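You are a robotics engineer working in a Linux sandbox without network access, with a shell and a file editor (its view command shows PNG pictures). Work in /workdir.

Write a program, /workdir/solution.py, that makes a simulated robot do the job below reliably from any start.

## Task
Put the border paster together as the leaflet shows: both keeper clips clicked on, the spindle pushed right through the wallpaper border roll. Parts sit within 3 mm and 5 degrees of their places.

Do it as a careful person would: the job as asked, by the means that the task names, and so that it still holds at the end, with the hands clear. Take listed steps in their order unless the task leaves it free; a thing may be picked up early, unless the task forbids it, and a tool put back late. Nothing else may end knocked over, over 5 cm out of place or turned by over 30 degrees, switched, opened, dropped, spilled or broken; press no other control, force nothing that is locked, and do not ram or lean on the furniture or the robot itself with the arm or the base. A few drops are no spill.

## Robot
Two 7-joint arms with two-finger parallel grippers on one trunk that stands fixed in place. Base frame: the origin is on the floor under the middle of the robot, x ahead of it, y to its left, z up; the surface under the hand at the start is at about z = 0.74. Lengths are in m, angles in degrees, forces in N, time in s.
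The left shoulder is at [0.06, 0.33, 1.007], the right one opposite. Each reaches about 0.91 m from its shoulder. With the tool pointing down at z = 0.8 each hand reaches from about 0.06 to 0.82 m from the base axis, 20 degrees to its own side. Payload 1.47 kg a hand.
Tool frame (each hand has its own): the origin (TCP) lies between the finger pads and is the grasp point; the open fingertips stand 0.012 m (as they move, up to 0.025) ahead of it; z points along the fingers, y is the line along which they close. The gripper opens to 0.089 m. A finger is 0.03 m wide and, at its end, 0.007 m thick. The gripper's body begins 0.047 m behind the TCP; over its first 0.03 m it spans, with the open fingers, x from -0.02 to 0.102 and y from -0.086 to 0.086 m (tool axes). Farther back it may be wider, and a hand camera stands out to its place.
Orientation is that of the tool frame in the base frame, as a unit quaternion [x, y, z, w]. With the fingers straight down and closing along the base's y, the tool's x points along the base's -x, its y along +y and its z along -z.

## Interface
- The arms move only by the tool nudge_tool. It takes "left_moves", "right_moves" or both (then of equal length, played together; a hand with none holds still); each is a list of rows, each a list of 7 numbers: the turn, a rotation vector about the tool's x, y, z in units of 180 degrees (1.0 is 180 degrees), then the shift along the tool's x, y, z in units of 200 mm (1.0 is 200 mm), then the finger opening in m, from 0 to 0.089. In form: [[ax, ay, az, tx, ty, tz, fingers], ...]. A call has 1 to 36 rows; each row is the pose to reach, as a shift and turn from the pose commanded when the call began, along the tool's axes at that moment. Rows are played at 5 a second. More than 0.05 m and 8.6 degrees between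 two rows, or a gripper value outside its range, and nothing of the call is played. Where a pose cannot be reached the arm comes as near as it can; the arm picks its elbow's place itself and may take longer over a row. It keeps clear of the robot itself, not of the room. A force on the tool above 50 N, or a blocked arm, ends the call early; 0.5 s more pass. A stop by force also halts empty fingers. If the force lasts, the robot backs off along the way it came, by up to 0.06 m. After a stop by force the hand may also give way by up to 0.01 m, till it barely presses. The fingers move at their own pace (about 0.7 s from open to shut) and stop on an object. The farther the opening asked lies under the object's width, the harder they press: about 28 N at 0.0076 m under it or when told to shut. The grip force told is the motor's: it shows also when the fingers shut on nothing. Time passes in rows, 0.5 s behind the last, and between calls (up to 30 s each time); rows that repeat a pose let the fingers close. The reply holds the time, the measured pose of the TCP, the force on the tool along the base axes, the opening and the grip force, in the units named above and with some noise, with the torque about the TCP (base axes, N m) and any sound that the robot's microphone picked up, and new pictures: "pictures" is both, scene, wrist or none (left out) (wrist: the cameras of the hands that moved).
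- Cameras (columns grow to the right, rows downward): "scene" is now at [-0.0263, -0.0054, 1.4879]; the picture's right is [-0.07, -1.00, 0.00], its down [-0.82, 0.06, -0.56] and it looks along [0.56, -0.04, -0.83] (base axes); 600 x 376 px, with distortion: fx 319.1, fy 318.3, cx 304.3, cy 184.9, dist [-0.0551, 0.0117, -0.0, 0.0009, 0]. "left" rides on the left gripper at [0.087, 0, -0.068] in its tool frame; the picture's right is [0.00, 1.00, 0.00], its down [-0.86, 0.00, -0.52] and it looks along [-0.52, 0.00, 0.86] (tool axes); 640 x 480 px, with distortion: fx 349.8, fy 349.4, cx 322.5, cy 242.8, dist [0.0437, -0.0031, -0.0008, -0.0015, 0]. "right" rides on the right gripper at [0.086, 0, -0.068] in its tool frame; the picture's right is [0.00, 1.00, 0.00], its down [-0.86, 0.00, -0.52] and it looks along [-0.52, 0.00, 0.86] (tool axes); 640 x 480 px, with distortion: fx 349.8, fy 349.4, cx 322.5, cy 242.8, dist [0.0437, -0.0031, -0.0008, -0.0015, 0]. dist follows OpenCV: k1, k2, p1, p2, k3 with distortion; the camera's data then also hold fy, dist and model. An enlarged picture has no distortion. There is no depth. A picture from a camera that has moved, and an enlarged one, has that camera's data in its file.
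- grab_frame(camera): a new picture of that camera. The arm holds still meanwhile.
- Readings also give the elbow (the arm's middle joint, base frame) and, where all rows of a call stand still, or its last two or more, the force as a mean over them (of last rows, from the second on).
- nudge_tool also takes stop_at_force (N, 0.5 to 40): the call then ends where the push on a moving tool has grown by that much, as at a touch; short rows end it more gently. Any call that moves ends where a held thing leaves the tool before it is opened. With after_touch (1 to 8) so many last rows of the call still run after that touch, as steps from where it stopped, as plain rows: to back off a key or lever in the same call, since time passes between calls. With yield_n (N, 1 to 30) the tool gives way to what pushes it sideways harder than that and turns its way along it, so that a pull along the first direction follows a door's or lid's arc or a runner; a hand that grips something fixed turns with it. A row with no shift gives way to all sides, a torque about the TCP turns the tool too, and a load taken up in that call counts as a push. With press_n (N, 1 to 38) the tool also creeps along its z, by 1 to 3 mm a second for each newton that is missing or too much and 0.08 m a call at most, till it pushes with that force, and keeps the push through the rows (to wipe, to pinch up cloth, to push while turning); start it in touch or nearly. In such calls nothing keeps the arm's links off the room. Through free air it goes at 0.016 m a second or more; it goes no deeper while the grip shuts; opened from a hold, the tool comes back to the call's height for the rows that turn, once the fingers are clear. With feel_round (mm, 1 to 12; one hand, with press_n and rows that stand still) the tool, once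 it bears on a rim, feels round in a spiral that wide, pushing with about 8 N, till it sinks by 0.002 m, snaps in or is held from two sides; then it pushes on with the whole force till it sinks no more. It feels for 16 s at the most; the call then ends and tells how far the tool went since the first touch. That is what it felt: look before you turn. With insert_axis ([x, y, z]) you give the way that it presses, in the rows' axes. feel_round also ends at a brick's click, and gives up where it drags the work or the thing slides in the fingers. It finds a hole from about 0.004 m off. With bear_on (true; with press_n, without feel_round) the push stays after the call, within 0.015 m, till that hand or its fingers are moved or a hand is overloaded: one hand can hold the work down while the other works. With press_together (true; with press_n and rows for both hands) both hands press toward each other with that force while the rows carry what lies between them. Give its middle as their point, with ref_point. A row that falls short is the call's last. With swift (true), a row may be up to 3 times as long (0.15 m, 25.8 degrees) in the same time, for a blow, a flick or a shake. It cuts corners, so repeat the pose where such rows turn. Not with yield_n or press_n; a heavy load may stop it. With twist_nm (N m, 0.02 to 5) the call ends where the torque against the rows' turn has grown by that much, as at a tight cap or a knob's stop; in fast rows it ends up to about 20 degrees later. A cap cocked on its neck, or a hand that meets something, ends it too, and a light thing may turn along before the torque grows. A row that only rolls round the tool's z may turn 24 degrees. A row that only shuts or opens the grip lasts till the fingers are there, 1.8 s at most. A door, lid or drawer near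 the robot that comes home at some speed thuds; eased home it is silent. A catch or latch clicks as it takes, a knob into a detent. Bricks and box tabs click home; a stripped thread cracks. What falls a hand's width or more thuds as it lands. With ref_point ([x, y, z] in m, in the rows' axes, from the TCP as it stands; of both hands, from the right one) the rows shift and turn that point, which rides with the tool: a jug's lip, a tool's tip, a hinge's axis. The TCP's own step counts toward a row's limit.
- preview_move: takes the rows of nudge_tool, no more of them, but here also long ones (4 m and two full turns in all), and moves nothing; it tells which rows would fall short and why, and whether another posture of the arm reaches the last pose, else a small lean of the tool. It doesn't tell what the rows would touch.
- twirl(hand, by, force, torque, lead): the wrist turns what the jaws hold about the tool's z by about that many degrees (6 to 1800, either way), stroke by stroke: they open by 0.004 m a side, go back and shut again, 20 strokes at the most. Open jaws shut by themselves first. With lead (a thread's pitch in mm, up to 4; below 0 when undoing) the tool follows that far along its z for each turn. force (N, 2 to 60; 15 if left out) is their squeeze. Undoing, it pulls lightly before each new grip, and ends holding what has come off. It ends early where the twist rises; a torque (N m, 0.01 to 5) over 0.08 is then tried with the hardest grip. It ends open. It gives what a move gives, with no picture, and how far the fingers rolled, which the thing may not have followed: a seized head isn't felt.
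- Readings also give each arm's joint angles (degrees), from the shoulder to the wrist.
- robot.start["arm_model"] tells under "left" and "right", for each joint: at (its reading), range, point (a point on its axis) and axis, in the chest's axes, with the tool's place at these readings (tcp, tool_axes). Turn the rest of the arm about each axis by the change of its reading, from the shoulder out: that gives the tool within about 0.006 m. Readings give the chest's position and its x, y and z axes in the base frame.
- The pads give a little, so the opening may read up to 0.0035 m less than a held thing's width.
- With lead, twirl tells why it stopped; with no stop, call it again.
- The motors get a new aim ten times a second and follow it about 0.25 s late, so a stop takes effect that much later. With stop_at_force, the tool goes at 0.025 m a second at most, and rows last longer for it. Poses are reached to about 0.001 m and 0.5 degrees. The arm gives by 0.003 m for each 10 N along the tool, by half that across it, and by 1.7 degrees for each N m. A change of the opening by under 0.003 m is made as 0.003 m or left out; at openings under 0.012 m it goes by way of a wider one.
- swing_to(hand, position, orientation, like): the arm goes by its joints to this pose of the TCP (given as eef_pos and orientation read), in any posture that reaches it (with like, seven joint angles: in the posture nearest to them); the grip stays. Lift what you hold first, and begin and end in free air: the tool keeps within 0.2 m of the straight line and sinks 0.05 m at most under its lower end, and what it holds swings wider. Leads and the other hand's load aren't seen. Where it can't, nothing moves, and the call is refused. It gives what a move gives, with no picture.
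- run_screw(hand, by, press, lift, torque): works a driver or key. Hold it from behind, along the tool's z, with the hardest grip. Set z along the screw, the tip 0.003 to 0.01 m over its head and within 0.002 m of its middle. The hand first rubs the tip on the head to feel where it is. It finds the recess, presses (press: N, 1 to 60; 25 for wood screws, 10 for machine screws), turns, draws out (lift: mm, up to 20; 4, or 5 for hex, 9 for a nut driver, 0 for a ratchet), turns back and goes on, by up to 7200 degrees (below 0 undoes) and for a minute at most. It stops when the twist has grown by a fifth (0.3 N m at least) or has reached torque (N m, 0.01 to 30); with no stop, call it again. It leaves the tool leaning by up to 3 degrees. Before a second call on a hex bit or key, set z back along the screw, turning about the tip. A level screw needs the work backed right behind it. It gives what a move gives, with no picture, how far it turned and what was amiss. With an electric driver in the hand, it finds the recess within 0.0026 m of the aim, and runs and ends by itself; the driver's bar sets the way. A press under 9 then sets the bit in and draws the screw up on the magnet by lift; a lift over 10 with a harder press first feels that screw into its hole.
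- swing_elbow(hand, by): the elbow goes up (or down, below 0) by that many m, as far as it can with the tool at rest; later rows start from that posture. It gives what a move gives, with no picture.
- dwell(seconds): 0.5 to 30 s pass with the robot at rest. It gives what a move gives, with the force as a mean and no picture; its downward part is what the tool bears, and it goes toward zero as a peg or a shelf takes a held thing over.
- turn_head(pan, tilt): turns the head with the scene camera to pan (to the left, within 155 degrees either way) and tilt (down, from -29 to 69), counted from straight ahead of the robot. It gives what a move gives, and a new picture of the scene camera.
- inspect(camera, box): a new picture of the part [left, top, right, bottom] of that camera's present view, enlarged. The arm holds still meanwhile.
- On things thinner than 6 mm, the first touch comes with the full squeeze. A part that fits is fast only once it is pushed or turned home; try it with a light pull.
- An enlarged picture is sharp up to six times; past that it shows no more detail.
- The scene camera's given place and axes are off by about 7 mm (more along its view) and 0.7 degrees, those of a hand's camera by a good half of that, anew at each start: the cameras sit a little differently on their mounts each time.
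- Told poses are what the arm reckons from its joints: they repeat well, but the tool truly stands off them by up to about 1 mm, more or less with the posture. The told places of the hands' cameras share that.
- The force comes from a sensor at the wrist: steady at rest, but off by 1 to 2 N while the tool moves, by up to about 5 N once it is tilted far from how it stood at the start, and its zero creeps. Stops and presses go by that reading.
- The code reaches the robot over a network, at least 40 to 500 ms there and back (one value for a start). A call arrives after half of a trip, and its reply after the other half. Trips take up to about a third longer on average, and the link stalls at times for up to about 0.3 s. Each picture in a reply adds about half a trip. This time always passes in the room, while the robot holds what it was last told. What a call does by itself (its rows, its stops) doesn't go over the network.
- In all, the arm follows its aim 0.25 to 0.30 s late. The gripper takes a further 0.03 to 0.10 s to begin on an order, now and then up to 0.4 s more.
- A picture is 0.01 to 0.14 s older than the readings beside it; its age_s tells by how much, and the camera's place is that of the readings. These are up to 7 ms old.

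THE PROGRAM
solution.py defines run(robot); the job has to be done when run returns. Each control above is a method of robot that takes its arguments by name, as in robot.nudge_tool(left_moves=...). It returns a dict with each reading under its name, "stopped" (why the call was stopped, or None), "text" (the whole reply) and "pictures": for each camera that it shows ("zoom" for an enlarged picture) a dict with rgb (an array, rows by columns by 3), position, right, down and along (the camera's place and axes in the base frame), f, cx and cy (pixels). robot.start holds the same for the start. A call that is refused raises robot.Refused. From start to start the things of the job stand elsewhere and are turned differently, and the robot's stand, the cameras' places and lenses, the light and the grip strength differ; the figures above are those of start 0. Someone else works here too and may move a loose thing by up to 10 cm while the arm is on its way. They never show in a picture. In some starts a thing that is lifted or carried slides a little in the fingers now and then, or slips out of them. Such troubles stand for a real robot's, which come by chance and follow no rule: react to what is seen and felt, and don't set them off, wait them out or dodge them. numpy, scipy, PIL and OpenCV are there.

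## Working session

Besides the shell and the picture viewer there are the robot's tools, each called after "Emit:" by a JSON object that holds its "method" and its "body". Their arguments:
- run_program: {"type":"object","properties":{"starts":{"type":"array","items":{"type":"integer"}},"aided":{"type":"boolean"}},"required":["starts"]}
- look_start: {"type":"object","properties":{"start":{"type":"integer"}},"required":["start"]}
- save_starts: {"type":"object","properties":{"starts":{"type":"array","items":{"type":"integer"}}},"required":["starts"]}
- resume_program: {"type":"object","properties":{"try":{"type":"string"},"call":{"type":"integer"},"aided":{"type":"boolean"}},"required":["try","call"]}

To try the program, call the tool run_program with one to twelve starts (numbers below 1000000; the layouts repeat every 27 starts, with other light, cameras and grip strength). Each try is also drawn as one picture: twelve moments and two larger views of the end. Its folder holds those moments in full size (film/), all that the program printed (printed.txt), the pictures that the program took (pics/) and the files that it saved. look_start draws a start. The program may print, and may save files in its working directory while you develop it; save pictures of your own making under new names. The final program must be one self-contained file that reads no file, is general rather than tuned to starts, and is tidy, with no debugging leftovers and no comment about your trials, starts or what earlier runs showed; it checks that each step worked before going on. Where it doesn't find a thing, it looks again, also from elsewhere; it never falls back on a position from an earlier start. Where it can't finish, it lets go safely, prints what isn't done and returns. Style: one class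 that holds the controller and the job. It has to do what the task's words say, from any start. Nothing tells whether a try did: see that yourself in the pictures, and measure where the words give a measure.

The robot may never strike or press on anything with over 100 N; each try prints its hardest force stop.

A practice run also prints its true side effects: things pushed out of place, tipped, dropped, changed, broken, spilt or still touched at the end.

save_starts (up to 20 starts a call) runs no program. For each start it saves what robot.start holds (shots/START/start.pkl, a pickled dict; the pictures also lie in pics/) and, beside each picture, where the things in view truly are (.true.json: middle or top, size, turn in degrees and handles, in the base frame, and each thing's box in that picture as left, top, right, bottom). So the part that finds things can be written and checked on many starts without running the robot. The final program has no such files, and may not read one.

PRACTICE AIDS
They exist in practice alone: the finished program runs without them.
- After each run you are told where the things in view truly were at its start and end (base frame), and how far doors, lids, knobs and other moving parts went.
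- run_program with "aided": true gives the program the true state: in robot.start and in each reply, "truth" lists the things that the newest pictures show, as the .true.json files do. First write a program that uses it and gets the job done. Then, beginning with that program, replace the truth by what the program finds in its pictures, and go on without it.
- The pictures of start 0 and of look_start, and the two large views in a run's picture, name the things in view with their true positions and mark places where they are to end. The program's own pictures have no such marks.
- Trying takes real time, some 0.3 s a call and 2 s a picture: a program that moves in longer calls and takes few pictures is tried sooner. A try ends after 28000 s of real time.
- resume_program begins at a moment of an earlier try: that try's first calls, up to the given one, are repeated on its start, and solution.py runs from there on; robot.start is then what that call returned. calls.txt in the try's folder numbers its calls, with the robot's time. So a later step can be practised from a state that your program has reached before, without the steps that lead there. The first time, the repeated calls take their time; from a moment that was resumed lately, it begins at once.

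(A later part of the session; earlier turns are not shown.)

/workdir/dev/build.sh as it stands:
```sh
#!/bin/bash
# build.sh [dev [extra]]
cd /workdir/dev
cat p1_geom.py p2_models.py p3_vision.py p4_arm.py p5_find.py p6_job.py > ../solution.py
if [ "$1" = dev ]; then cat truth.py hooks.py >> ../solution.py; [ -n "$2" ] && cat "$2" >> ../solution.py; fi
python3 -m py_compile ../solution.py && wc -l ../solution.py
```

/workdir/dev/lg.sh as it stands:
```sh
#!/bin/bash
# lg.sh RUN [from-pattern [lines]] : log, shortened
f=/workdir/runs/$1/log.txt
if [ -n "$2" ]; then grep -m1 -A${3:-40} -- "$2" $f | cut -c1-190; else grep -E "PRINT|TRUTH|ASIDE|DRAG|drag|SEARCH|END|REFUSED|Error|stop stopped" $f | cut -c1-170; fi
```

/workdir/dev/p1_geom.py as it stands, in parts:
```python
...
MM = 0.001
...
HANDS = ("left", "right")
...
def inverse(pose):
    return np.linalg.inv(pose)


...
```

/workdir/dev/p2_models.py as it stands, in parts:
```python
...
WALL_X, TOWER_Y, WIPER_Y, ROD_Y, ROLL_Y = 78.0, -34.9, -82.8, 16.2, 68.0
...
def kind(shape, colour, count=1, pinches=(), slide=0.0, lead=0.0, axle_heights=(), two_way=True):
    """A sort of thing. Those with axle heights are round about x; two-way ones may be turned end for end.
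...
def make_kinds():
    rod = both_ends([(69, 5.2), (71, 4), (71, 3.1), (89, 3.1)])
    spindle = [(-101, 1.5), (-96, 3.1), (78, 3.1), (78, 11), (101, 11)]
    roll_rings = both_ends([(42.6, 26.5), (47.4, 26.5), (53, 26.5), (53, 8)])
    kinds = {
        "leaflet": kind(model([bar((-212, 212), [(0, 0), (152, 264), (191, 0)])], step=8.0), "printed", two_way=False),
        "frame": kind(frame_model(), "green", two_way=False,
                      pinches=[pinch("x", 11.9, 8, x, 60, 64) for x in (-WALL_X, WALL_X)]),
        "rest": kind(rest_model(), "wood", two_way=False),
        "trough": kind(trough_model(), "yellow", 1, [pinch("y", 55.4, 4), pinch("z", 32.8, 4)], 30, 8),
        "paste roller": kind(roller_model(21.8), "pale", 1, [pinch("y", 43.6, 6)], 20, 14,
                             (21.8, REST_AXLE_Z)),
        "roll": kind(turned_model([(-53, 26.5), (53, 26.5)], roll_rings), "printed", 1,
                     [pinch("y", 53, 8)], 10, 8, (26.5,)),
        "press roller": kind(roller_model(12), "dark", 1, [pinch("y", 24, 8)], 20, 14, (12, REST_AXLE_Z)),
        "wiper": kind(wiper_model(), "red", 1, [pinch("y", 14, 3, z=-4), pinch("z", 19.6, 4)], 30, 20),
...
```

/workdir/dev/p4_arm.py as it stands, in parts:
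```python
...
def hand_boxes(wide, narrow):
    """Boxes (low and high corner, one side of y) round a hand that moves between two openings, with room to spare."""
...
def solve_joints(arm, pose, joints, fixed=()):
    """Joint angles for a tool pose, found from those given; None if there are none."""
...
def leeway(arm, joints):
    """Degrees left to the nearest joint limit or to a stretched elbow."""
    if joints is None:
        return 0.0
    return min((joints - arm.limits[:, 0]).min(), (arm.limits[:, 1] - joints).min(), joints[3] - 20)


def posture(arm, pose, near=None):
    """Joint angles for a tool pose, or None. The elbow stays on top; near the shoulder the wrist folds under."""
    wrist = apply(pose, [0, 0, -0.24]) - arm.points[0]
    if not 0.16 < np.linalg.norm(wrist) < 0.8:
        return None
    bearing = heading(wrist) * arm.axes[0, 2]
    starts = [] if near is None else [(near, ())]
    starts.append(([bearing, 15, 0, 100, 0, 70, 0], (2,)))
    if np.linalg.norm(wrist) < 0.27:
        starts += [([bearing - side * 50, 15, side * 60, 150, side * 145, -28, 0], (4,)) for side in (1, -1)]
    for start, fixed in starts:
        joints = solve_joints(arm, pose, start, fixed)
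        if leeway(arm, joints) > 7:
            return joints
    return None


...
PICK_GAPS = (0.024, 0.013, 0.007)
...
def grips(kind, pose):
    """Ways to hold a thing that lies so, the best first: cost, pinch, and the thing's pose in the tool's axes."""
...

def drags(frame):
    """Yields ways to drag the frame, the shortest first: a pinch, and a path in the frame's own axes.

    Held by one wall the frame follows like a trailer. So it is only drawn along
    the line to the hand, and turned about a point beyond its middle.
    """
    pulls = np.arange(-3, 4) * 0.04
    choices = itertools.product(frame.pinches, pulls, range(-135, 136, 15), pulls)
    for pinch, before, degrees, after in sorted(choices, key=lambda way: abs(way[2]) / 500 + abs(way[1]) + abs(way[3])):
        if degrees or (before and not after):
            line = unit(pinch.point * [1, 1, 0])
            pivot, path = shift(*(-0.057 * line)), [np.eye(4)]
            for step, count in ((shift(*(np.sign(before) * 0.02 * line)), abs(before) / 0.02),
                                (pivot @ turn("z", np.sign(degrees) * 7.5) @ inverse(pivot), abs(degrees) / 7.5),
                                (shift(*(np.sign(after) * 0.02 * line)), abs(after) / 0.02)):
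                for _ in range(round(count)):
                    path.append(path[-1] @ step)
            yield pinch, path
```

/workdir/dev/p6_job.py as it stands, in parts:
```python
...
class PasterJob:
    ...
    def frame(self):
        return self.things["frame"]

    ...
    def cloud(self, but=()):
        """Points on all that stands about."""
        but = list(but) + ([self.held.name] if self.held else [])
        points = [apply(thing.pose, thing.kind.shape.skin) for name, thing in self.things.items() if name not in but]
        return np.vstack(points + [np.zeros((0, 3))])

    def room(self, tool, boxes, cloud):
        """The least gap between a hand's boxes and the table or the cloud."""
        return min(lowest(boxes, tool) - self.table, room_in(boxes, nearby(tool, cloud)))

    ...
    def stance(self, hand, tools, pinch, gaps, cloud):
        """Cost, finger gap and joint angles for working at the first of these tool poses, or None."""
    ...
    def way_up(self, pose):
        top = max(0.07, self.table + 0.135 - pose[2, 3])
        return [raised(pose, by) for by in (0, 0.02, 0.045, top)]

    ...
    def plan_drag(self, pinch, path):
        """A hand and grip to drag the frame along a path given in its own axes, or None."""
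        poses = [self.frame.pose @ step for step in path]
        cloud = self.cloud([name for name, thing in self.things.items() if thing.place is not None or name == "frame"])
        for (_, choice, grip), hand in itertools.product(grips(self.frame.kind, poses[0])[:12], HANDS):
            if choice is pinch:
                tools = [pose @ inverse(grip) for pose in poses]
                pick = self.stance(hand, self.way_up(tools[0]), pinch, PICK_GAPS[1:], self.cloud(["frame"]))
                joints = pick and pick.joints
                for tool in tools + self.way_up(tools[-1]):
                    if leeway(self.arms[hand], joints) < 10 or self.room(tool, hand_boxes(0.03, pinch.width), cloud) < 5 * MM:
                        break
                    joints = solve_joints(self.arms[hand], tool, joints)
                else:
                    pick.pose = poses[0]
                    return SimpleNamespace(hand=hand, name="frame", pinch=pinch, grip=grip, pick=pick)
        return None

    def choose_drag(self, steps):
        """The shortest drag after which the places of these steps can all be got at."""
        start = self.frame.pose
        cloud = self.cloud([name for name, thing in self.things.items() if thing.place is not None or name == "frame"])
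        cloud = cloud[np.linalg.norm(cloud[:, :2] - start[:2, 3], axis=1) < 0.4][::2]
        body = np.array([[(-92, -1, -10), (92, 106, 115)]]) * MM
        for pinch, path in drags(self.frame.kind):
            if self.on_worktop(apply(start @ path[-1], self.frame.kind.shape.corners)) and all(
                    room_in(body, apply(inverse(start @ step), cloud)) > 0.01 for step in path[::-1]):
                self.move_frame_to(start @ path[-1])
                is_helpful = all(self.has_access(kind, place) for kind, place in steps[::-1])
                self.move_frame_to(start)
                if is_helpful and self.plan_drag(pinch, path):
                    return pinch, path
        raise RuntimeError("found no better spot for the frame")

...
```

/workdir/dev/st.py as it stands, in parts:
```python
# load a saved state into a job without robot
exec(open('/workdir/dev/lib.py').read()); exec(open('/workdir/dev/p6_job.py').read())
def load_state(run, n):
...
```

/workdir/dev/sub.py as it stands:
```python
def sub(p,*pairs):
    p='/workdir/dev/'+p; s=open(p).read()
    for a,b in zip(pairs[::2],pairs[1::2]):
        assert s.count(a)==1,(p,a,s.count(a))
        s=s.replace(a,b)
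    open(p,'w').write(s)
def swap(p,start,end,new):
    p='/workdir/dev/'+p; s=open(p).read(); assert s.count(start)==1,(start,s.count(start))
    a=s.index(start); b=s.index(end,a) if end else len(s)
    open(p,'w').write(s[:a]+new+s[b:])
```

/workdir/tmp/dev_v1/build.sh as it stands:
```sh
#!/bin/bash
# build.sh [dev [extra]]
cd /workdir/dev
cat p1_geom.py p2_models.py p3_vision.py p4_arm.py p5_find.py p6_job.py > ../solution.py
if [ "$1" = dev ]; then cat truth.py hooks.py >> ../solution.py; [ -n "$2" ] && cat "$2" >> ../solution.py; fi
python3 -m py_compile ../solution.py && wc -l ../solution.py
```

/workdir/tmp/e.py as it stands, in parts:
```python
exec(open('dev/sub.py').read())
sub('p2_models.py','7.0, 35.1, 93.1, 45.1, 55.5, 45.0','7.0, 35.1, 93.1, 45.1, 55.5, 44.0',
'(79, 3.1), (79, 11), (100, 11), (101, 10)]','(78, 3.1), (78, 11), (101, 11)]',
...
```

```bash
cd /workdir; python3 - <<'E'
exec(open('/workdir/dev/sub.py').read())
sub('p4_arm.py',"if not 0.16 < np.linalg.norm(wrist) < 0.8:","if not 0.16 < np.linalg.norm(wrist) < 0.735:",
"def drags(frame):","def drags(pinches):",
"itertools.product(frame.pinches, pulls, range(-135, 136, 15), pulls)","itertools.product(pinches, pulls, range(-135, 136, 15), pulls)",
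"key=lambda way: abs(way[2]) / 500 + abs(way[1]) + abs(way[3])):","key=effort):",
"    pulls = np.arange(-3, 4) * 0.04\n","    def effort(way):\n        return way[0].cost + abs(way[1]) + abs(way[2]) / 500 + abs(way[3])\n\n    pulls = np.arange(-3, 4) * 0.04\n")
sub('p2_models.py','''pinches=[pinch("x", 11.9, 8, x, 60, 64) for x in (-WALL_X, WALL_X)]),''',
'''pinches=[pinch("x", 11.9, 8, x, y, z, cost) for x in (-WALL_X, WALL_X)
                               for y, z, cost in ((60, 64, 0), (-107, 57, 0.3))]),''')
sub('p6_job.py','''        for (_, choice, grip), hand in itertools.product(grips(self.frame.kind, poses[0])[:12], HANDS):
            if choice is pinch:
                tools = [pose @ inverse(grip) for pose in poses]
                pick = self.stance(hand, self.way_up(tools[0]), pinch, PICK_GAPS[1:], self.cloud(["frame"]))
                joints = pick and pick.joints
                for tool in tools + self.way_up(tools[-1]):
                    if leeway(self.arms[hand], joints) < 10 or self.room(tool, hand_boxes(0.03, pinch.width), cloud) < 5 * MM:
                        break
                    joints = solve_joints(self.arms[hand], tool, joints)
                else:
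                    pick.pose = poses[0]
                    return SimpleNamespace(hand=hand, name="frame", pinch=pinch, grip=grip, pick=pick)
        return None
''','''        choices = [grip for _, choice, grip in grips(self.frame.kind, poses[0]) if choice is pinch]
        for grip, hand in itertools.product(choices[:6], HANDS):
            tools = [pose @ inverse(grip) for pose in poses]
            pick = self.stance(hand, self.way_up(tools[0]), pinch, PICK_GAPS[1:], self.cloud(["frame"]))
            joints = pick and pick.joints
            for tool in tools + self.way_up(tools[-1]):
                if leeway(self.arms[hand], joints) < 10 or self.room(tool, hand_boxes(0.03, pinch.width), cloud) < 5 * MM:
                    break
                joints = solve_joints(self.arms[hand], tool, joints)
            else:
                pick.pose = poses[0]
                return SimpleNamespace(hand=hand, name="frame", pinch=pinch, grip=grip, pick=pick)
        return None
''',
'''        for pinch, path in drags(self.frame.kind):
''','''        pinches = [pinch for pinch in self.frame.kind.pinches if self.plan_drag(pinch, [np.eye(4)])]
        for pinch, path in itertools.islice(drags(pinches), 1000):
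''')
E
timeout 500 python3 dev/dry.py 6 5 9 12
```

```text
6 yaw-95 ['rest'] noleaflet wiper:r4.2 ASIDE(spindle [-193, -137, -25]) ASIDE(rod [-74, -45, -3]) rod:r4.5 DRAG(roll [-28, -9] -30) spindle:r3.3 41s
5 yaw15  ASIDE(spindle [-181, 58, 0]) DRAG(roll [-4, -14] 15) spindle:l3.9 19s
9 yaw89  noleaflet DRAG(roll [-18, -23] 30) spindle:r2.6 13s
12 yaw78  DRAG(roll [-29, -32] 45) spindle:r3.8 16s
```

```bash
cd /workdir; dev/build.sh dev
```

```text
2038 ../solution.py
```

Emit:
{"method": "run_program", "body": {"starts": [83,85,87,88,89,92], "aided": true}}

```text
start 83: the program ran to its end; ended at 685 s after 333 calls; force stops 0; side effects: none; picture: runs/019_start83/film.png
truly, at the start (base frame, m): paster frame middle [0.417, -0.071, 0.791], turned -90.0 degrees; paste trough middle [0.477, -0.268, 0.756], turned -94.0 degrees; white bearing block middle [0.391, -0.199, 0.752], turned -32.0 degrees; blue bearing block middle [0.369, 0.059, 0.757], turned -81.0 degrees; white bearing block middle [0.25, 0.072, 0.752], turned 175.0 degrees; blue bearing block middle [0.345, -0.511, 0.757], turned 16.0 degrees; ribbed paste roller middle [0.272, 0.249, 0.772], turned -107.0 degrees; press roller middle [0.339, 0.228, 0.772], turned -107.0 degrees; guide rod middle [0.551, 0.133, 0.747], turned 84.0 degrees; roll spindle middle [0.452, 0.186, 0.772], turned -107.0 degrees; wiper bar middle [0.386, -0.385, 0.75], turned -2.0 degrees; wallpaper border roll middle [0.504, -0.489, 0.766], turned -58.0 degrees; keeper clip middle [0.272, -0.211, 0.746], turned 172.0 degrees; keeper clip middle [0.32, -0.339, 0.746], turned 99.0 degrees; roller rest middle [0.363, 0.221, 0.758], turned -107.0 degrees; leaflet middle [0.73, 0.019, 0.873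], turned -101.0 degrees
truly, at the end (base frame, m): paster frame middle [0.416, -0.072, 0.791], turned -90.0 degrees; paste trough middle [0.382, -0.071, 0.764], turned 90.0 degrees; white bearing block middle [0.382, -0.15, 0.788], turned 91.0 degrees; blue bearing block middle [0.382, -0.15, 0.817], turned 90.0 degrees; white bearing block middle [0.381, 0.007, 0.788], turned 90.0 degrees; blue bearing block middle [0.381, 0.007, 0.817], turned -90.0 degrees; ribbed paste roller middle [0.381, -0.072, 0.792], turned 90.0 degrees; press roller middle [0.382, -0.072, 0.826], turned 90.0 degrees; guide rod middle [0.432, -0.07, 0.8], turned -90.0 degrees; roll spindle middle [0.484, -0.078, 0.784], turned -90.0 degrees; wiper bar middle [0.333, -0.072, 0.796], turned 91.0 degrees; wallpaper border roll middle [0.485, -0.071, 0.785], turned 90.0 degrees; keeper clip middle [0.382, -0.15, 0.84], turned 90.0 degrees; keeper clip middle [0.381, 0.006, 0.84], turned 90.0 degrees; yellow tester pot middle [0.395, -0.61, 0.755], turned -60.0 degrees; white work shorts middle [0.466, 0.728, 0.773], its own corners (two of the hem, then the upper outer ends) [[0.418, 0.738, 0.741], [0.424, 0.621, 0.741], [0.533, 0.606, 0.745], [0.558, 0.755, 0.743]], the middle of its top edge [0.487, 0.651, 0.741], 18% lying open
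truly, parts that move: green mailer left inner wall turns from 90 (shut) to 0 (open) degrees: -0 at the start, -0 to -0 on the way, -0 at the end
The paster is put together.

start 85: the program ran to its end; ended at 696 s after 329 calls; force stops 0; side effects: none; picture: runs/019_start85/film.png
truly, at the start (base frame, m): paster frame middle [0.524, -0.049, 0.791], turned -103.0 degrees; paste trough middle [0.334, -0.5, 0.756], turned -137.0 degrees; white bearing block middle [0.355, -0.218, 0.752], turned 157.0 degrees; blue bearing block middle [0.343, -0.129, 0.757], turned -55.0 degrees; white bearing block middle [0.335, 0.11, 0.752], turned 180.0 degrees; blue bearing block middle [0.353, 0.038, 0.757], turned 113.0 degrees; ribbed paste roller middle [0.314, 0.294, 0.772], turned -107.0 degrees; press roller middle [0.381, 0.273, 0.772], turned -107.0 degrees; guide rod middle [0.612, 0.178, 0.747], turned -92.0 degrees; roll spindle middle [0.493, 0.231, 0.772], turned -107.0 degrees; wiper bar middle [0.574, -0.235, 0.75], turned 0.0 degrees; wallpaper border roll middle [0.553, -0.484, 0.766], turned 25.0 degrees; keeper clip middle [0.404, -0.311, 0.746], turned 172.0 degrees; keeper clip middle [0.427, -0.385, 0.746], turned -94.0 degrees; roller rest middle [0.405, 0.266, 0.758], turned -107.0 degrees; leaflet middle [0.79, -0.05, 0.873], turned -91.0 degrees
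truly, at the end (base frame, m): paster frame middle [0.523, -0.051, 0.791], turned -103.0 degrees; paste trough middle [0.489, -0.043, 0.764], turned 77.0 degrees; blue bearing block middle [0.473, -0.119, 0.817], turned 77.0 degrees; white bearing block middle [0.507, 0.033, 0.788], turned 77.0 degrees; blue bearing block middle [0.507, 0.033, 0.817], turned -103.0 degrees; ribbed paste roller middle [0.49, -0.044, 0.792], turned 77.0 degrees; press roller middle [0.49, -0.043, 0.826], turned 77.0 degrees; guide rod middle [0.539, -0.054, 0.8], turned 77.0 degrees; roll spindle middle [0.588, -0.072, 0.784], turned -103.0 degrees; wiper bar middle [0.442, -0.034, 0.796], turned -103.0 degrees; wallpaper border roll middle [0.591, -0.065, 0.785], turned -103.0 degrees; keeper clip middle [0.472, -0.119, 0.84], turned 77.0 degrees; keeper clip middle [0.506, 0.033, 0.84], turned 77.0 degrees; yellow tester pot middle [0.445, -0.56, 0.755], turned -60.0 degrees; green mailer left inner wall middle [0.386, -0.676, 0.741], turned to -0.0 degrees (shut 90.0, open 0.0); green mailer left wall top middle [0.386, -0.705, 0.741], turned to -0.0 degrees (shut 90.0, open 0.0)
truly, parts that move: green mailer left inner wall turns from 90 (shut) to 0 (open) degrees: -0 at the start, -0 to -0 on the way, -0 at the end; green mailer left wall top turns from 90 (shut) to 0 (open) degrees: -0 at the start, -0 to -0 on the way, -0 at the end
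Setback: the fingers missed the wiper.
The paster is put together.

start 87: the program ran to its end; ended at 739 s after 382 calls; force stops 0; side effects: none; picture: runs/019_start87/film.png
truly, at the start (base frame, m): paster frame middle [0.732, -0.006, 0.791], turned -95.0 degrees; paste trough middle [0.702, -0.23, 0.756], turned -90.0 degrees; white bearing block middle [0.614, -0.375, 0.752], turned -80.0 degrees; blue bearing block middle [0.495, -0.03, 0.757], turned -15.0 degrees; white bearing block middle [0.562, -0.066, 0.752], turned 53.0 degrees; blue bearing block middle [0.827, -0.251, 0.757], turned -77.0 degrees; ribbed paste roller middle [0.525, 0.245, 0.772], turned -86.0 degrees; press roller middle [0.595, 0.25, 0.772], turned -86.0 degrees; guide rod middle [0.686, 0.279, 0.753], turned -1.0 degrees; roll spindle middle [0.715, 0.251, 0.772], turned -86.0 degrees; wiper bar middle [0.763, -0.231, 0.75], turned -92.0 degrees; wallpaper border roll middle [0.743, -0.423, 0.766], turned -50.0 degrees; keeper clip middle [0.591, -0.24, 0.746], turned -41.0 degrees; keeper clip middle [0.528, -0.331, 0.746], turned -116.0 degrees
truly, at the end (base frame, m): paster frame middle [0.717, -0.014, 0.791], turned -108.0 degrees; paste trough middle [0.683, -0.003, 0.764], turned -108.0 degrees; blue bearing block middle [0.709, 0.071, 0.817], turned 72.0 degrees; blue bearing block middle [0.659, -0.078, 0.817], turned -108.0 degrees; ribbed paste roller middle [0.683, -0.004, 0.792], turned -108.0 degrees; press roller middle [0.684, -0.005, 0.826], turned -108.0 degrees; guide rod middle [0.733, -0.019, 0.8], turned -108.0 degrees; roll spindle middle [0.779, -0.042, 0.784], turned -108.0 degrees; wiper bar middle [0.637, 0.011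, 0.796], turned 72.0 degrees; wallpaper border roll middle [0.782, -0.035, 0.785], turned 72.0 degrees; keeper clip middle [0.708, 0.071, 0.84], turned -108.0 degrees; keeper clip middle [0.659, -0.077, 0.84], turned -108.0 degrees; green mailer left front ear middle [0.515, -0.745, 0.741], turned to -0.0 degrees (shut 90.0, open 0.0); green mailer left inner wall middle [0.586, -0.676, 0.741], turned to -0.0 degrees (shut 90.0, open 0.0); green mailer left wall top middle [0.586, -0.705, 0.741], turned to -0.0 degrees (shut 90.0, open 0.0); green mailer left outer wall middle [0.586, -0.735, 0.741], turned to -0.0 degrees (shut 90.0, open 0.0)
truly, parts that move: green mailer left front ear turns from 90 (shut) to 0 (open) degrees: -0 at the start, -0 to -0 on the way, -0 at the end; green mailer left inner wall turns from 90 (shut) to 0 (open) degrees: -0 at the start, -0 to -0 on the way, -0 at the end; green mailer left wall top turns from 90 (shut) to 0 (open) degrees: -0 at the start, -0 to -0 on the way, -0 at the end; green mailer left outer wall turns from 90 (shut) to 0 (open) degrees: -0 at the start, -0 to -0 on the way, -0 at the end
Setback: found no way for the arm.
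The paster is put together.

start 88: the program ran to its end; ended at 608 s after 326 calls; force stops 0; side effects: none; picture: runs/019_start88/film.png
truly, at the start (base frame, m): paster frame middle [0.525, 0.13, 0.791], turned -90.0 degrees; paste trough middle [0.483, -0.063, 0.756], turned -97.0 degrees; white bearing block middle [0.411, -0.065, 0.752], turned 163.0 degrees; blue bearing block middle [0.342, -0.229, 0.757], turned 81.0 degrees; white bearing block middle [0.395, -0.144, 0.752], turned 96.0 degrees; blue bearing block middle [0.349, 0.027, 0.757], turned 146.0 degrees; ribbed paste roller middle [0.357, 0.272, 0.762], turned 103.0 degrees; press roller middle [0.504, 0.354, 0.772], turned -82.0 degrees; guide rod middle [0.651, 0.333, 0.747], turned -63.0 degrees; roll spindle middle [0.624, 0.363, 0.772], turned -82.0 degrees; wiper bar middle [0.608, -0.064, 0.75], turned -79.0 degrees; wallpaper border roll middle [0.616, -0.225, 0.766], turned -20.0 degrees; keeper clip middle [0.482, -0.205, 0.746], turned -77.0 degrees; keeper clip middle [0.357, -0.35, 0.746], turned -44.0 degrees; roller rest middle [0.528, 0.357, 0.758], turned -82.0 degrees; yellow tester pot middle [0.495, -0.41, 0.755], turned -60.0 degrees
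truly, at the end (base frame, m): paster frame middle [0.525, 0.13, 0.791], turned -90.0 degrees; paste trough middle [0.491, 0.13, 0.764], turned 90.0 degrees; blue bearing block middle [0.49, 0.052, 0.817], turned -90.0 degrees; white bearing block middle [0.49, 0.208, 0.788], turned -90.0 degrees; blue bearing block middle [0.49, 0.208, 0.817], turned 90.0 degrees; ribbed paste roller middle [0.49, 0.131, 0.792], turned -90.0 degrees; press roller middle [0.49, 0.131, 0.826], turned 90.0 degrees; guide rod middle [0.541, 0.129, 0.8], turned 90.0 degrees; roll spindle middle [0.593, 0.123, 0.784], turned -90.0 degrees; wiper bar middle [0.442, 0.131, 0.796], turned -90.0 degrees; wallpaper border roll middle [0.593, 0.13, 0.785], turned -90.0 degrees; keeper clip middle [0.49, 0.208, 0.84], turned 90.0 degrees; keeper clip middle [0.49, 0.052, 0.84], turned -90.0 degrees; green mailer left front ear middle [0.365, -0.595, 0.741], turned to -0.0 degrees (shut 90.0, open 0.0); green mailer left outer wall middle [0.436, -0.585, 0.741], turned to -0.0 degrees (shut 90.0, open 0.0); green mailer left wall top middle [0.436, -0.555, 0.741], turned to -0.0 degrees (shut 90.0, open 0.0)
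truly, parts that move: green mailer left front ear turns from 90 (shut) to 0 (open) degrees: -0 at the start, -0 to -0 on the way, -0 at the end; green mailer left outer wall turns from 90 (shut) to 0 (open) degrees: -0 at the start, -0 to -0 on the way, -0 at the end; green mailer left inner wall turns from 90 (shut) to 0 (open) degrees: -0 at the start, -0 to -0 on the way, -0 at the end; green mailer left wall top turns from 90 (shut) to 0 (open) degrees: -0 at the start, -0 to -0 on the way, -0 at the end
The paster is put together.

start 89: the program ran to its end; ended at 2857 s after 1220 calls; force stops 0; side effects: none; picture: runs/019_start89/film.png
truly, at the start (base frame, m): paster frame middle [0.475, 0.03, 0.791], turned -90.0 degrees; paste trough middle [0.369, -0.143, 0.756], turned 99.0 degrees; white bearing block middle [0.295, -0.094, 0.752], turned 124.0 degrees; blue bearing block middle [0.306, 0.093, 0.757], turned 119.0 degrees; white bearing block middle [0.32, -0.281, 0.752], turned 38.0 degrees; blue bearing block middle [0.317, -0.339, 0.757], turned 79.0 degrees; ribbed paste roller middle [0.292, 0.276, 0.772], turned -85.0 degrees; press roller middle [0.362, 0.283, 0.772], turned -85.0 degrees; guide rod middle [0.56, 0.26, 0.747], turned 102.0 degrees; roll spindle middle [0.482, 0.287, 0.772], turned -85.0 degrees; wiper bar middle [0.605, -0.199, 0.75], turned 136.0 degrees; wallpaper border roll middle [0.516, -0.379, 0.766], turned -68.0 degrees; keeper clip middle [0.287, -0.211, 0.746], turned -155.0 degrees; keeper clip middle [0.381, -0.319, 0.746], turned -34.0 degrees; roller rest middle [0.387, 0.285, 0.758], turned -85.0 degrees
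truly, at the end (base frame, m): paster frame middle [0.475, 0.03, 0.791], turned -90.0 degrees; paste trough middle [0.455, 0.01, 0.804], turned -128.0 degrees; white bearing block middle [0.295, -0.094, 0.752], turned 124.0 degrees; blue bearing block middle [0.306, 0.093, 0.757], turned 119.0 degrees; white bearing block middle [0.32, -0.281, 0.752], turned 38.0 degrees; blue bearing block middle [0.317, -0.339, 0.757], turned 79.0 degrees; ribbed paste roller middle [0.292, 0.276, 0.772], turned -85.0 degrees; press roller middle [0.362, 0.283, 0.772], turned -85.0 degrees; guide rod middle [0.56, 0.26, 0.747], turned 102.0 degrees; roll spindle middle [0.482, 0.287, 0.772], turned -85.0 degrees; wiper bar middle [0.605, -0.199, 0.75], turned 136.0 degrees; wallpaper border roll middle [0.516, -0.379, 0.766], turned -68.0 degrees; keeper clip middle [0.287, -0.211, 0.746], turned -155.0 degrees; keeper clip middle [0.381, -0.319, 0.746], turned -34.0 degrees; green mailer left inner wall middle [0.386, -0.626, 0.741], turned to -0.0 degrees (shut 90.0, open 0.0); green mailer left wall top middle [0.386, -0.655, 0.741], turned to -0.0 degrees (shut 90.0, open 0.0)
truly, parts that move: green mailer left inner wall turns from 90 (shut) to 0 (open) degrees: -0 at the start, -0 to -0 on the way, -0 at the end; green mailer left wall top turns from 90 (shut) to 0 (open) degrees: -0 at the start, -0 to -0 on the way, -0 at the end; green mailer left lid wing turns from 90 (shut) to 0 (open) degrees: 0 at the start, 0 to 0 on the way, 0 at the end
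Setback: the trough slipped out of the fingers.
Setback: the trough is nowhere to be seen.
Setback: the trough is nowhere to be seen.
Setback: the trough is nowhere to be seen.
Setback: the trough is nowhere to be seen.
Setback: the trough is nowhere to be seen.
Setback: the trough is nowhere to be seen.
Setback: the trough is nowhere to be seen.
Setback: the trough is nowhere to be seen.
Setback: the trough is nowhere to be seen.
Setback: the trough is nowhere to be seen.
Setback: the trough is nowhere to be seen.
Setback: the trough is nowhere to be seen.
Setback: the trough is nowhere to be seen.
Not done: trough, white block, white block, paste roller, blue block, blue block, press roller, clip, clip, wiper, rod, roll, spindle

start 92: the program ran to its end; ended at 1603 s after 748 calls; force stops 0; side effects: none; picture: runs/019_start92/film.png
truly, at the start (base frame, m): paster frame middle [0.452, -0.02, 0.791], turned -1.0 degrees; paste trough middle [0.486, -0.249, 0.756], turned -101.0 degrees; white bearing block middle [0.302, -0.064, 0.752], turned -21.0 degrees; blue bearing block middle [0.619, -0.25, 0.757], turned 45.0 degrees; white bearing block middle [0.36, -0.221, 0.752], turned 138.0 degrees; blue bearing block middle [0.435, -0.476, 0.757], turned 147.0 degrees; ribbed paste roller middle [0.417, 0.22, 0.772], turned -68.0 degrees; press roller middle [0.482, 0.246, 0.772], turned -68.0 degrees; guide rod middle [0.538, 0.269, 0.772], turned -68.0 degrees; roll spindle middle [0.596, 0.285, 0.772], turned -68.0 degrees; wiper bar middle [0.595, -0.085, 0.75], turned 93.0 degrees; wallpaper border roll middle [0.533, -0.393, 0.766], turned -39.0 degrees; keeper clip middle [0.29, -0.219, 0.746], turned -34.0 degrees;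 keeper clip middle [0.363, -0.358, 0.746], turned -110.0 degrees; roller rest middle [0.505, 0.256, 0.758], turned -68.0 degrees
truly, at the end (base frame, m): paster frame middle [0.432, -0.065, 0.791], turned 40.0 degrees; paste trough middle [0.454, -0.093, 0.764], turned -140.0 degrees; white bearing block middle [0.514, -0.042, 0.788], turned 40.0 degrees; blue bearing block middle [0.514, -0.042, 0.817], turned 40.0 degrees; white bearing block middle [0.395, -0.142, 0.788], turned 40.0 degrees; blue bearing block middle [0.394, -0.142, 0.817], turned 40.0 degrees; ribbed paste roller middle [0.454, -0.093, 0.792], turned -140.0 degrees; press roller middle [0.453, -0.092, 0.826], turned -140.0 degrees; guide rod middle [0.422, -0.053, 0.8], turned -140.0 degrees; roll spindle middle [0.393, -0.008, 0.784], turned 40.0 degrees; wiper bar middle [0.485, -0.129, 0.796], turned 40.0 degrees; wallpaper border roll middle [0.387, -0.013, 0.785], turned 39.0 degrees; keeper clip middle [0.395, -0.142, 0.84], turned -140.0 degrees; keeper clip middle [0.514, -0.042, 0.84], turned -140.0 degrees; yellow tester pot middle [0.445, -0.56, 0.755], turned -60.0 degrees; green mailer left inner wall middle [0.386, -0.676, 0.741], turned to -0.0 degrees (shut 90.0, open 0.0)
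truly, parts that move: green mailer left inner wall turns from 90 (shut) to 0 (open) degrees: -0 at the start, -0 to -0 on the way, -0 at the end
Setback: found no way for the arm.
Setback: found no way for the arm.
Setback: the spindle does not go through.
Setback: the spindle does not go through.
Setback: the spindle does not go through.
Setback: the spindle does not go through.
Setback: the spindle does not go through.
The paster is put together.
```

```bash
cd /workdir; for s in 83 85 87 88; do echo == $s; dev/lg.sh 019_start$s; done; echo == 89; head -40 runs/019_start89/log.txt | cut -c1-200; echo == 92;  dev/lg.sh 019_start92
```

```text
== 83
[302] ASIDE blue block 1 #137 [ 506. -251.  757.] -90
[685] PRINT The paster is put together.
[685] END cpu 193 MB 274
== 85
[484] PRINT Setback: the fingers missed the wiper.
[484] SEARCH frame #235
[487]   #238 TRUTH wiper is 89 off, at [0.591, -0.322, 0.75] 18.0 0
[487] SEARCH wiper #238
[696] PRINT The paster is put together.
[696] END cpu 150 MB 277
== 87
[354]    REFUSED swing_to it found no way there; nothing moved
[354] PRINT Setback: found no way for the arm.
[365] SEARCH frame #183
[500] SEARCH rod #271
[508] ASIDE spindle #275 [526. 238. 773.] -86
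[536] ASIDE rod #289 [599. 250. 772.] -86
[619] DRAG #324 [78. 60. 64.] [7.5, -12.9, 0.0, 0.0, 0.0, -15.0]
[644]    #331 dragplay 14 [4.1, -0.9, -0.3] [-0.28, 0.27, 0.67] lag [1.3, -0.1, -0.5, 0.3, 0.1, -1.2]
[648]   dragged [716.65 -13.94 740.7 ] -108.29 [0, 0, 1]
[739] PRINT The paster is put together.
[739] END cpu 229 MB 274
== 88
[455] ASIDE spindle #245 [434. 337. 772.] -83
[608] PRINT The paster is put together.
[608] END cpu 173 MB 275
== 89
[10]   #5 discover  new frame[6, -6, -8] unfound []
[27] mount right [2.1, -0.5, 6.7, -0.3, -0.0, 0.1] table 0.7407 frame [474.95  29.74 740.66] -89.98 [0, 0, 1]
[49] mount left [1.1, 2.9, 4.1, -0.2, -0.2, -0.2] table 0.7405 frame [474.61  30.07 740.45] -89.99 [0, 0, 0]
[69]   #37 discover  new rest? unfound []
[69]   #37 discover  new clip 1[1, 1, 0] white block 1[1, 0, 0] rod[0, 0, 0] wiper[0, 0, 0] roll[0, 0, 1] paste roller[0, 1, 0] blue block 1[0, 0, 0] trough[1, 0, 0] pot? spindle[0, 1, 0] white block 
[69] STEP trough #37
[110]   took right cost 0.5 tilt 0 gaps 24/8 g 56.2 F 26.2 q [31, 3, 0, 151, 0, 26, 112]
[113]    #46 stop stopped (right hand): the held thing left the tool; the commanded pose is now the measured [-0.9, 0.3, 0.2]
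[117] PRINT Setback: the trough slipped out of the fingers.
[117] SEARCH frame #46
[124]   #50 TRUTH trough is 73 off, at [0.455, 0.01, 0.804] -128.0 42
[124]   #50 discover frame new unfound ['trough']
[124]   #50 NOTSEEN 0.15/214 [77.3, -39.7, -7.5, -0.0, -0.1, -152.1] true [-19, 1, 70]
[124] SEARCH trough #50
[127]   #52 discover trough new unfound ['trough']
[127]   #52 observe trough [-19, 1, 70] moved
[135]   #54 discover trough new unfound ['trough']
[135]   #54 observe trough [-19, 1, 70] moved
[141]   #56 discover trough new unfound ['trough']
[141]   #56 observe trough [-19, 1, 70] moved
[146]   #58 discover trough new unfound ['trough']
[146]   #58 observe trough [-19, 1, 70] moved
[150]   #60 discover trough new unfound ['trough']
[150]   #60 observe trough [-19, 1, 70] moved
[154]   #62 discover trough new unfound ['trough']
[154]   #62 observe trough [-19, 1, 70] moved rod4
[158]   #64 discover trough new unfound ['trough']
[158]   #64 observe trough [-19, 1, 70] moved rod5
[167]   #68 discover trough new unfound ['trough']
[167]   #68 observe trough [-19, 1, 70] moved
[171]   #70 discover trough new unfound ['trough']
[171]   #70 observe trough [-19, 1, 70] moved
[176]   #72 discover trough new unfound ['trough']
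[176]   #72 observe trough [-19, 1, 70] moved
[180]   #74 discover trough new unfound ['trough']
[180]   #74 observe trough [-19, 1, 70] moved
[188]   #77 discover trough new unfound ['trough']
[188]   #77 observe trough [-19, 1, 70] moved
[193]   #79 discover trough new unfound ['trough']
[193]   #79 observe trough [-19, 1, 70] moved
== 92
[106]   #40 TRUTH spindle is 24 off, at [0.596, 0.285, 0.772] -68.0 0
[411]    REFUSED swing_to it found no way there; nothing moved
[411] PRINT Setback: found no way for the arm.
[422] SEARCH frame #207
[470] ASIDE wiper #237 [ 482. -230.  751.] -1
[505]    REFUSED swing_to it found no way there; nothing moved
[505] PRINT Setback: found no way for the arm.
[516] SEARCH frame #253
[522] ASIDE wiper #257 [ 482. -229.  751.] -1
[634] DRAG #311 [-78.  60.  64.] [-11.3, -27.2, 0.0, 0.0, 0.0, 30.0]
[660]    #319 dragplay 28 [-3.3, 6.8, 6.4] [0.2, 0.06, -0.82] lag [2.4, 2.1, -1.8, -0.1, 0.3, 1.3]
[665]   dragged [438.27 -47.8  740.32] 25.41 [-1, 0, 0]
[665] DRAG #324 [-78.  60.  64.] [-7.5, -12.9, 0.0, 0.0, 0.0, 15.0]
[682]    #331 dragplay 14 [-2.0, 4.3, 0.1] [-0.14, -0.05, -0.72] lag [1.1, -0.9, -0.0, 0.1, 0.3, 1.4]
[686]   dragged [434.66 -64.36 740.3 ] 38.47 [0, 0, 0]
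[829] PRINT Setback: the spindle does not go through.
[852] SEARCH frame #416
[986] PRINT Setback: the spindle does not go through.
[1009] SEARCH frame #487
[1145] PRINT Setback: the spindle does not go through.
[1168] SEARCH frame #556
[1313] PRINT Setback: the spindle does not go through.
[1336] SEARCH frame #631
[1479] PRINT Setback: the spindle does not go through.
[1502] SEARCH frame #706
[1603] PRINT The paster is put together.
[1603] END cpu 373 MB 322
```

```bash
cd /workdir; dev/lg.sh 019_start92 "STEP roll" 75
```

```text
[686] STEP roll #335
[702]   took right cost 0.4 tilt 0 gaps 24/8 g 52.8 F 28.3 q [-8, 19, 0, 127, 0, 34, 31]
[709]   #348 held 0.88/314 slid [0.3, -0.7, -0.3] off [-0.8, 0.2, 97.8, -0.0, -0.6, -0.2] lag [0.4, -0.2, -0.2]
[714]   #350 held 0.91/314 slid [-0.0, -0.1, -0.1] off [0.1, -0.0, 20.1, -0.0, 0.0, -0.2] lag [-0.0, -0.0, 0.1]
[719]    #352 feel 6 stop short 3.0 [-0.2, 0.0, -1.4]
[719]   #353 held 0.93/297 slid [-0.0, -0.1, -0.3] off [0.0, 0.6, 1.8, -0.1, -0.3, -0.2] lag [-0.1, -0.4, -0.0]
[724]   #357 fitted 0.77/410 [0.2, 0.9, 0.6, 0.0, 0.0, -0.1] true [-1, 1, -1]
[724] STEP spindle #357
[734]   #361 observe spindle [-1, -4, -10] moved spindle15
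[741]   took left cost 2.6 tilt 3 gaps 24/8 g 21.6 F 27.9 q [13, 34, 0, 101, 4, 43, 123]
[756]   #369 held 0.71/123 slid [-0.8, -0.6, -0.4] off [192.4, -0.2, 82.0, -0.0, 0.0, 0.1] lag [0.4, -0.0, -0.0]
[760]   #371 held 0.66/123 slid [-0.8, -0.5, -0.5] off [192.4, -0.0, -0.1, -0.0, 0.1, 0.1] lag [0.4, 0.2, -0.2]
[763]    #372 feel 7 stop short 31.8 [0.8, 0.8, -0.3]
[763]   #373 held 0.67/123 slid [-0.8, -0.5, -0.4] off [181.9, 0.3, 0.4, 0.2, -0.2, 0.1] lag [0.0, 0.5, 0.7]
[768]    #375 feel 7 stop short 31.8 [0.7, 0.7, -0.6]
[768]   #376 held 0.69/123 slid [-0.9, -0.5, -0.3] off [181.8, 0.6, 0.9, 0.0, -0.2, 0.2] lag [0.1, 0.9, 1.2]
[772]    #378 feel 7 stop short 31.7 [0.7, 0.5, -0.2]
[772]   #379 held 0.68/123 slid [-0.9, -0.5, -0.1] off [181.7, 0.6, 0.6, 0.2, -0.2, 0.1] lag [-0.0, 0.6, 1.0]
[776]    #381 feel 7 stop short 31.3 [0.6, 0.9, -0.1]
[776]   #382 held 0.68/123 slid [-0.9, -0.5, -0.1] off [181.3, 0.7, 2.9, -0.0, 1.1, 0.3] lag [-0.1, 1.2, 1.0]
[780]    #384 feel 7 stop short 31.9 [1.9, 1.4, -0.5]
[780]   #385 held 0.68/123 slid [-0.8, -0.7, -0.0] off [181.9, 0.7, -1.3, 0.0, -1.4, 0.2] lag [-0.0, 0.9, 0.9]
[784]    #387 feel 7 stop short 30.8 [0.6, 0.2, -0.4]
[784]   #388 held 0.70/123 slid [-0.9, -0.6, 0.0] off [180.8, 0.2, 5.0, -0.1, 2.8, 0.1] lag [-0.1, 0.4, 0.4]
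[806]    #395 feel 7 ran short 3.4 [5.0, 3.9, -3.6]
[806]   #396 held 0.00/0 slid [0.0, -0.0, 0.0] off [3.2, 0.1, -8.0, 0.0, -2.6, -0.0] lag [3.3, 0.4, -0.7]
[809]    #398 feel 7 ran short 2.4 [3.0, 1.6, -6.3]
[811]    #399 feel 7 stop short 2.8 [-0.7, 1.8, -0.9]
[811]   #400 held 0.00/0 slid [-0.0, 0.0, -0.0] off [2.9, -1.3, -4.0, -0.2, 0.0, 0.8] lag [0.0, 0.5, -0.6]
[813]    #401 feel 10 ran short 2.1 [0.0, 0.3, -4.6]
[814]    #402 feel 7 ran short 3.2 [3.4, 0.9, -6.4]
[816]    #403 feel 7 ran short 3.3 [4.6, 3.4, -3.9]
[816]   #404 held 0.00/0 slid [0.0, 0.0, 0.0] off [3.0, 0.6, -3.8, -0.2, -0.1, -0.5] lag [3.2, -0.0, -0.7]
[818]    #405 feel 10 ran short 2.1 [-1.0, -2.0, -5.1]
[829] PRINT Setback: the spindle does not go through.
[848]    #413 feel 4 stop short 2.2 [-0.1, 0.2, 0.9]
[852] SEARCH frame #416
[856]   #419 discover frame new unfound ['frame']
[863]   #421 discover frame new unfound ['frame']
[869]   #423 discover frame new unfound ['frame']
[875]   #425 discover frame new unfound ['frame']
[878]   #427 discover frame new unfound ['frame']
[882]   #429 discover frame new unfound ['frame']
[886] STEP spindle #431
[894]   #434 observe spindle [0, -4, -10] moved
[902]   took left cost 2.6 tilt 2 gaps 24/8 g 21.6 F 28.1 q [13, 35, 0, 100, 2, 44, 124]
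[916]   #442 held 0.67/123 slid [-0.8, -0.2, -0.3] off [191.5, 0.2, 81.1, 0.1, -0.1, 0.1] lag [-0.6, 0.4, -0.8]
[922]   #444 held 0.65/123 slid [-0.8, -0.2, -0.4] off [192.4, -0.8, 0.6, 0.1, -0.1, 0.1] lag [0.4, -0.7, 0.7]
[924]    #445 feel 7 stop short 32.9 [0.7, 0.6, -0.6]
[924]   #446 held 0.65/123 slid [-0.8, -0.2, -0.2] off [182.9, -0.2, 0.7, -0.1, -0.1, 0.1] lag [-0.1, 0.0, 0.9]
[928]    #448 feel 7 stop short 32.9 [0.6, 0.3, -0.9]
[928]   #449 held 0.66/123 slid [-0.8, -0.2, -0.1] off [182.9, 0.7, 1.0, -0.1, -0.0, 0.1] lag [0.1, 0.8, 1.1]
[933]    #451 feel 7 stop short 32.9 [1.0, 0.1, -0.7]
[933]   #452 held 0.65/123 slid [-0.8, -0.2, -0.0] off [182.9, 0.0, 1.0, -0.1, -0.1, 0.1] lag [-0.1, 0.3, 1.2]
[937]    #454 feel 7 stop short 32.7 [1.2, 1.1, -0.8]
[937]   #455 held 0.65/123 slid [-0.8, -0.2, -0.0] off [182.7, 0.2, 3.4, -0.1, 1.2, 0.1] lag [-0.1, 0.4, 1.4]
[941]    #457 feel 7 stop short 33.1 [0.1, 0.3, -0.5]
[941]   #458 held 0.66/123 slid [-0.8, -0.2, -0.0] off [183.2, 0.3, -1.8, -0.1, -1.5, 0.0] lag [0.1, 0.5, 0.7]
[945]    #460 feel 7 stop short 32.5 [0.9, 0.1, -0.7]
[945]   #461 held 0.64/123 slid [-0.8, -0.2, -0.1] off [182.6, 0.0, 4.8, 0.1, 2.4, 0.3] lag [0.1, 0.5, 0.9]
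[958]    #465 feel 7 stop short 19.9 [-0.5, -1.1, -2.4]
[958]   #466 held 0.78/115 slid [-1.7, -1.1, -0.7] off [69.9, -0.0, -6.1, 0.2, -2.7, 0.1] lag [0.1, 0.1, -1.5]
[963]    #468 feel 7 stop short 20.1 [-2.0, 0.2, -2.1]
[963]   #469 held 0.72/115 slid [-0.6, -0.4, 0.2] off [70.0, -0.5, -1.7, 0.1, 0.0, 0.6] lag [-0.1, 0.5, -1.4]
[964]    #470 feel 10 ran short 2.1 [-1.0, 1.5, -2.4]
[967]    #471 feel 7 ran short 3.0 [2.5, 2.1, -5.7]
[970]    #472 feel 7 ran short 2.6 [1.5, 2.6, -5.7]
[972]    #473 feel 7 ran short 2.0 [0.9, 2.5, -5.2]
[974]    #474 feel 7 ran short 3.8 [2.8, 4.7, -3.8]
[974]   #475 held 0.00/0 slid [0.0, 0.0, 0.0] off [3.8, 1.3, -5.0, 0.1, -0.1, -1.0] lag [3.8, 0.2, -0.3]
[976]    #476 feel 10 ran short 2.8 [-1.2, -2.4, -7.8]
[986] PRINT Setback: the spindle does not go through.
[1006]    #484 feel 4 stop short 2.8 [0.5, 0.0, 0.6]
[1009] SEARCH frame #487
[1013]   #490 discover frame new unfound ['frame']
[1020]   #492 discover frame new unfound ['frame']
```

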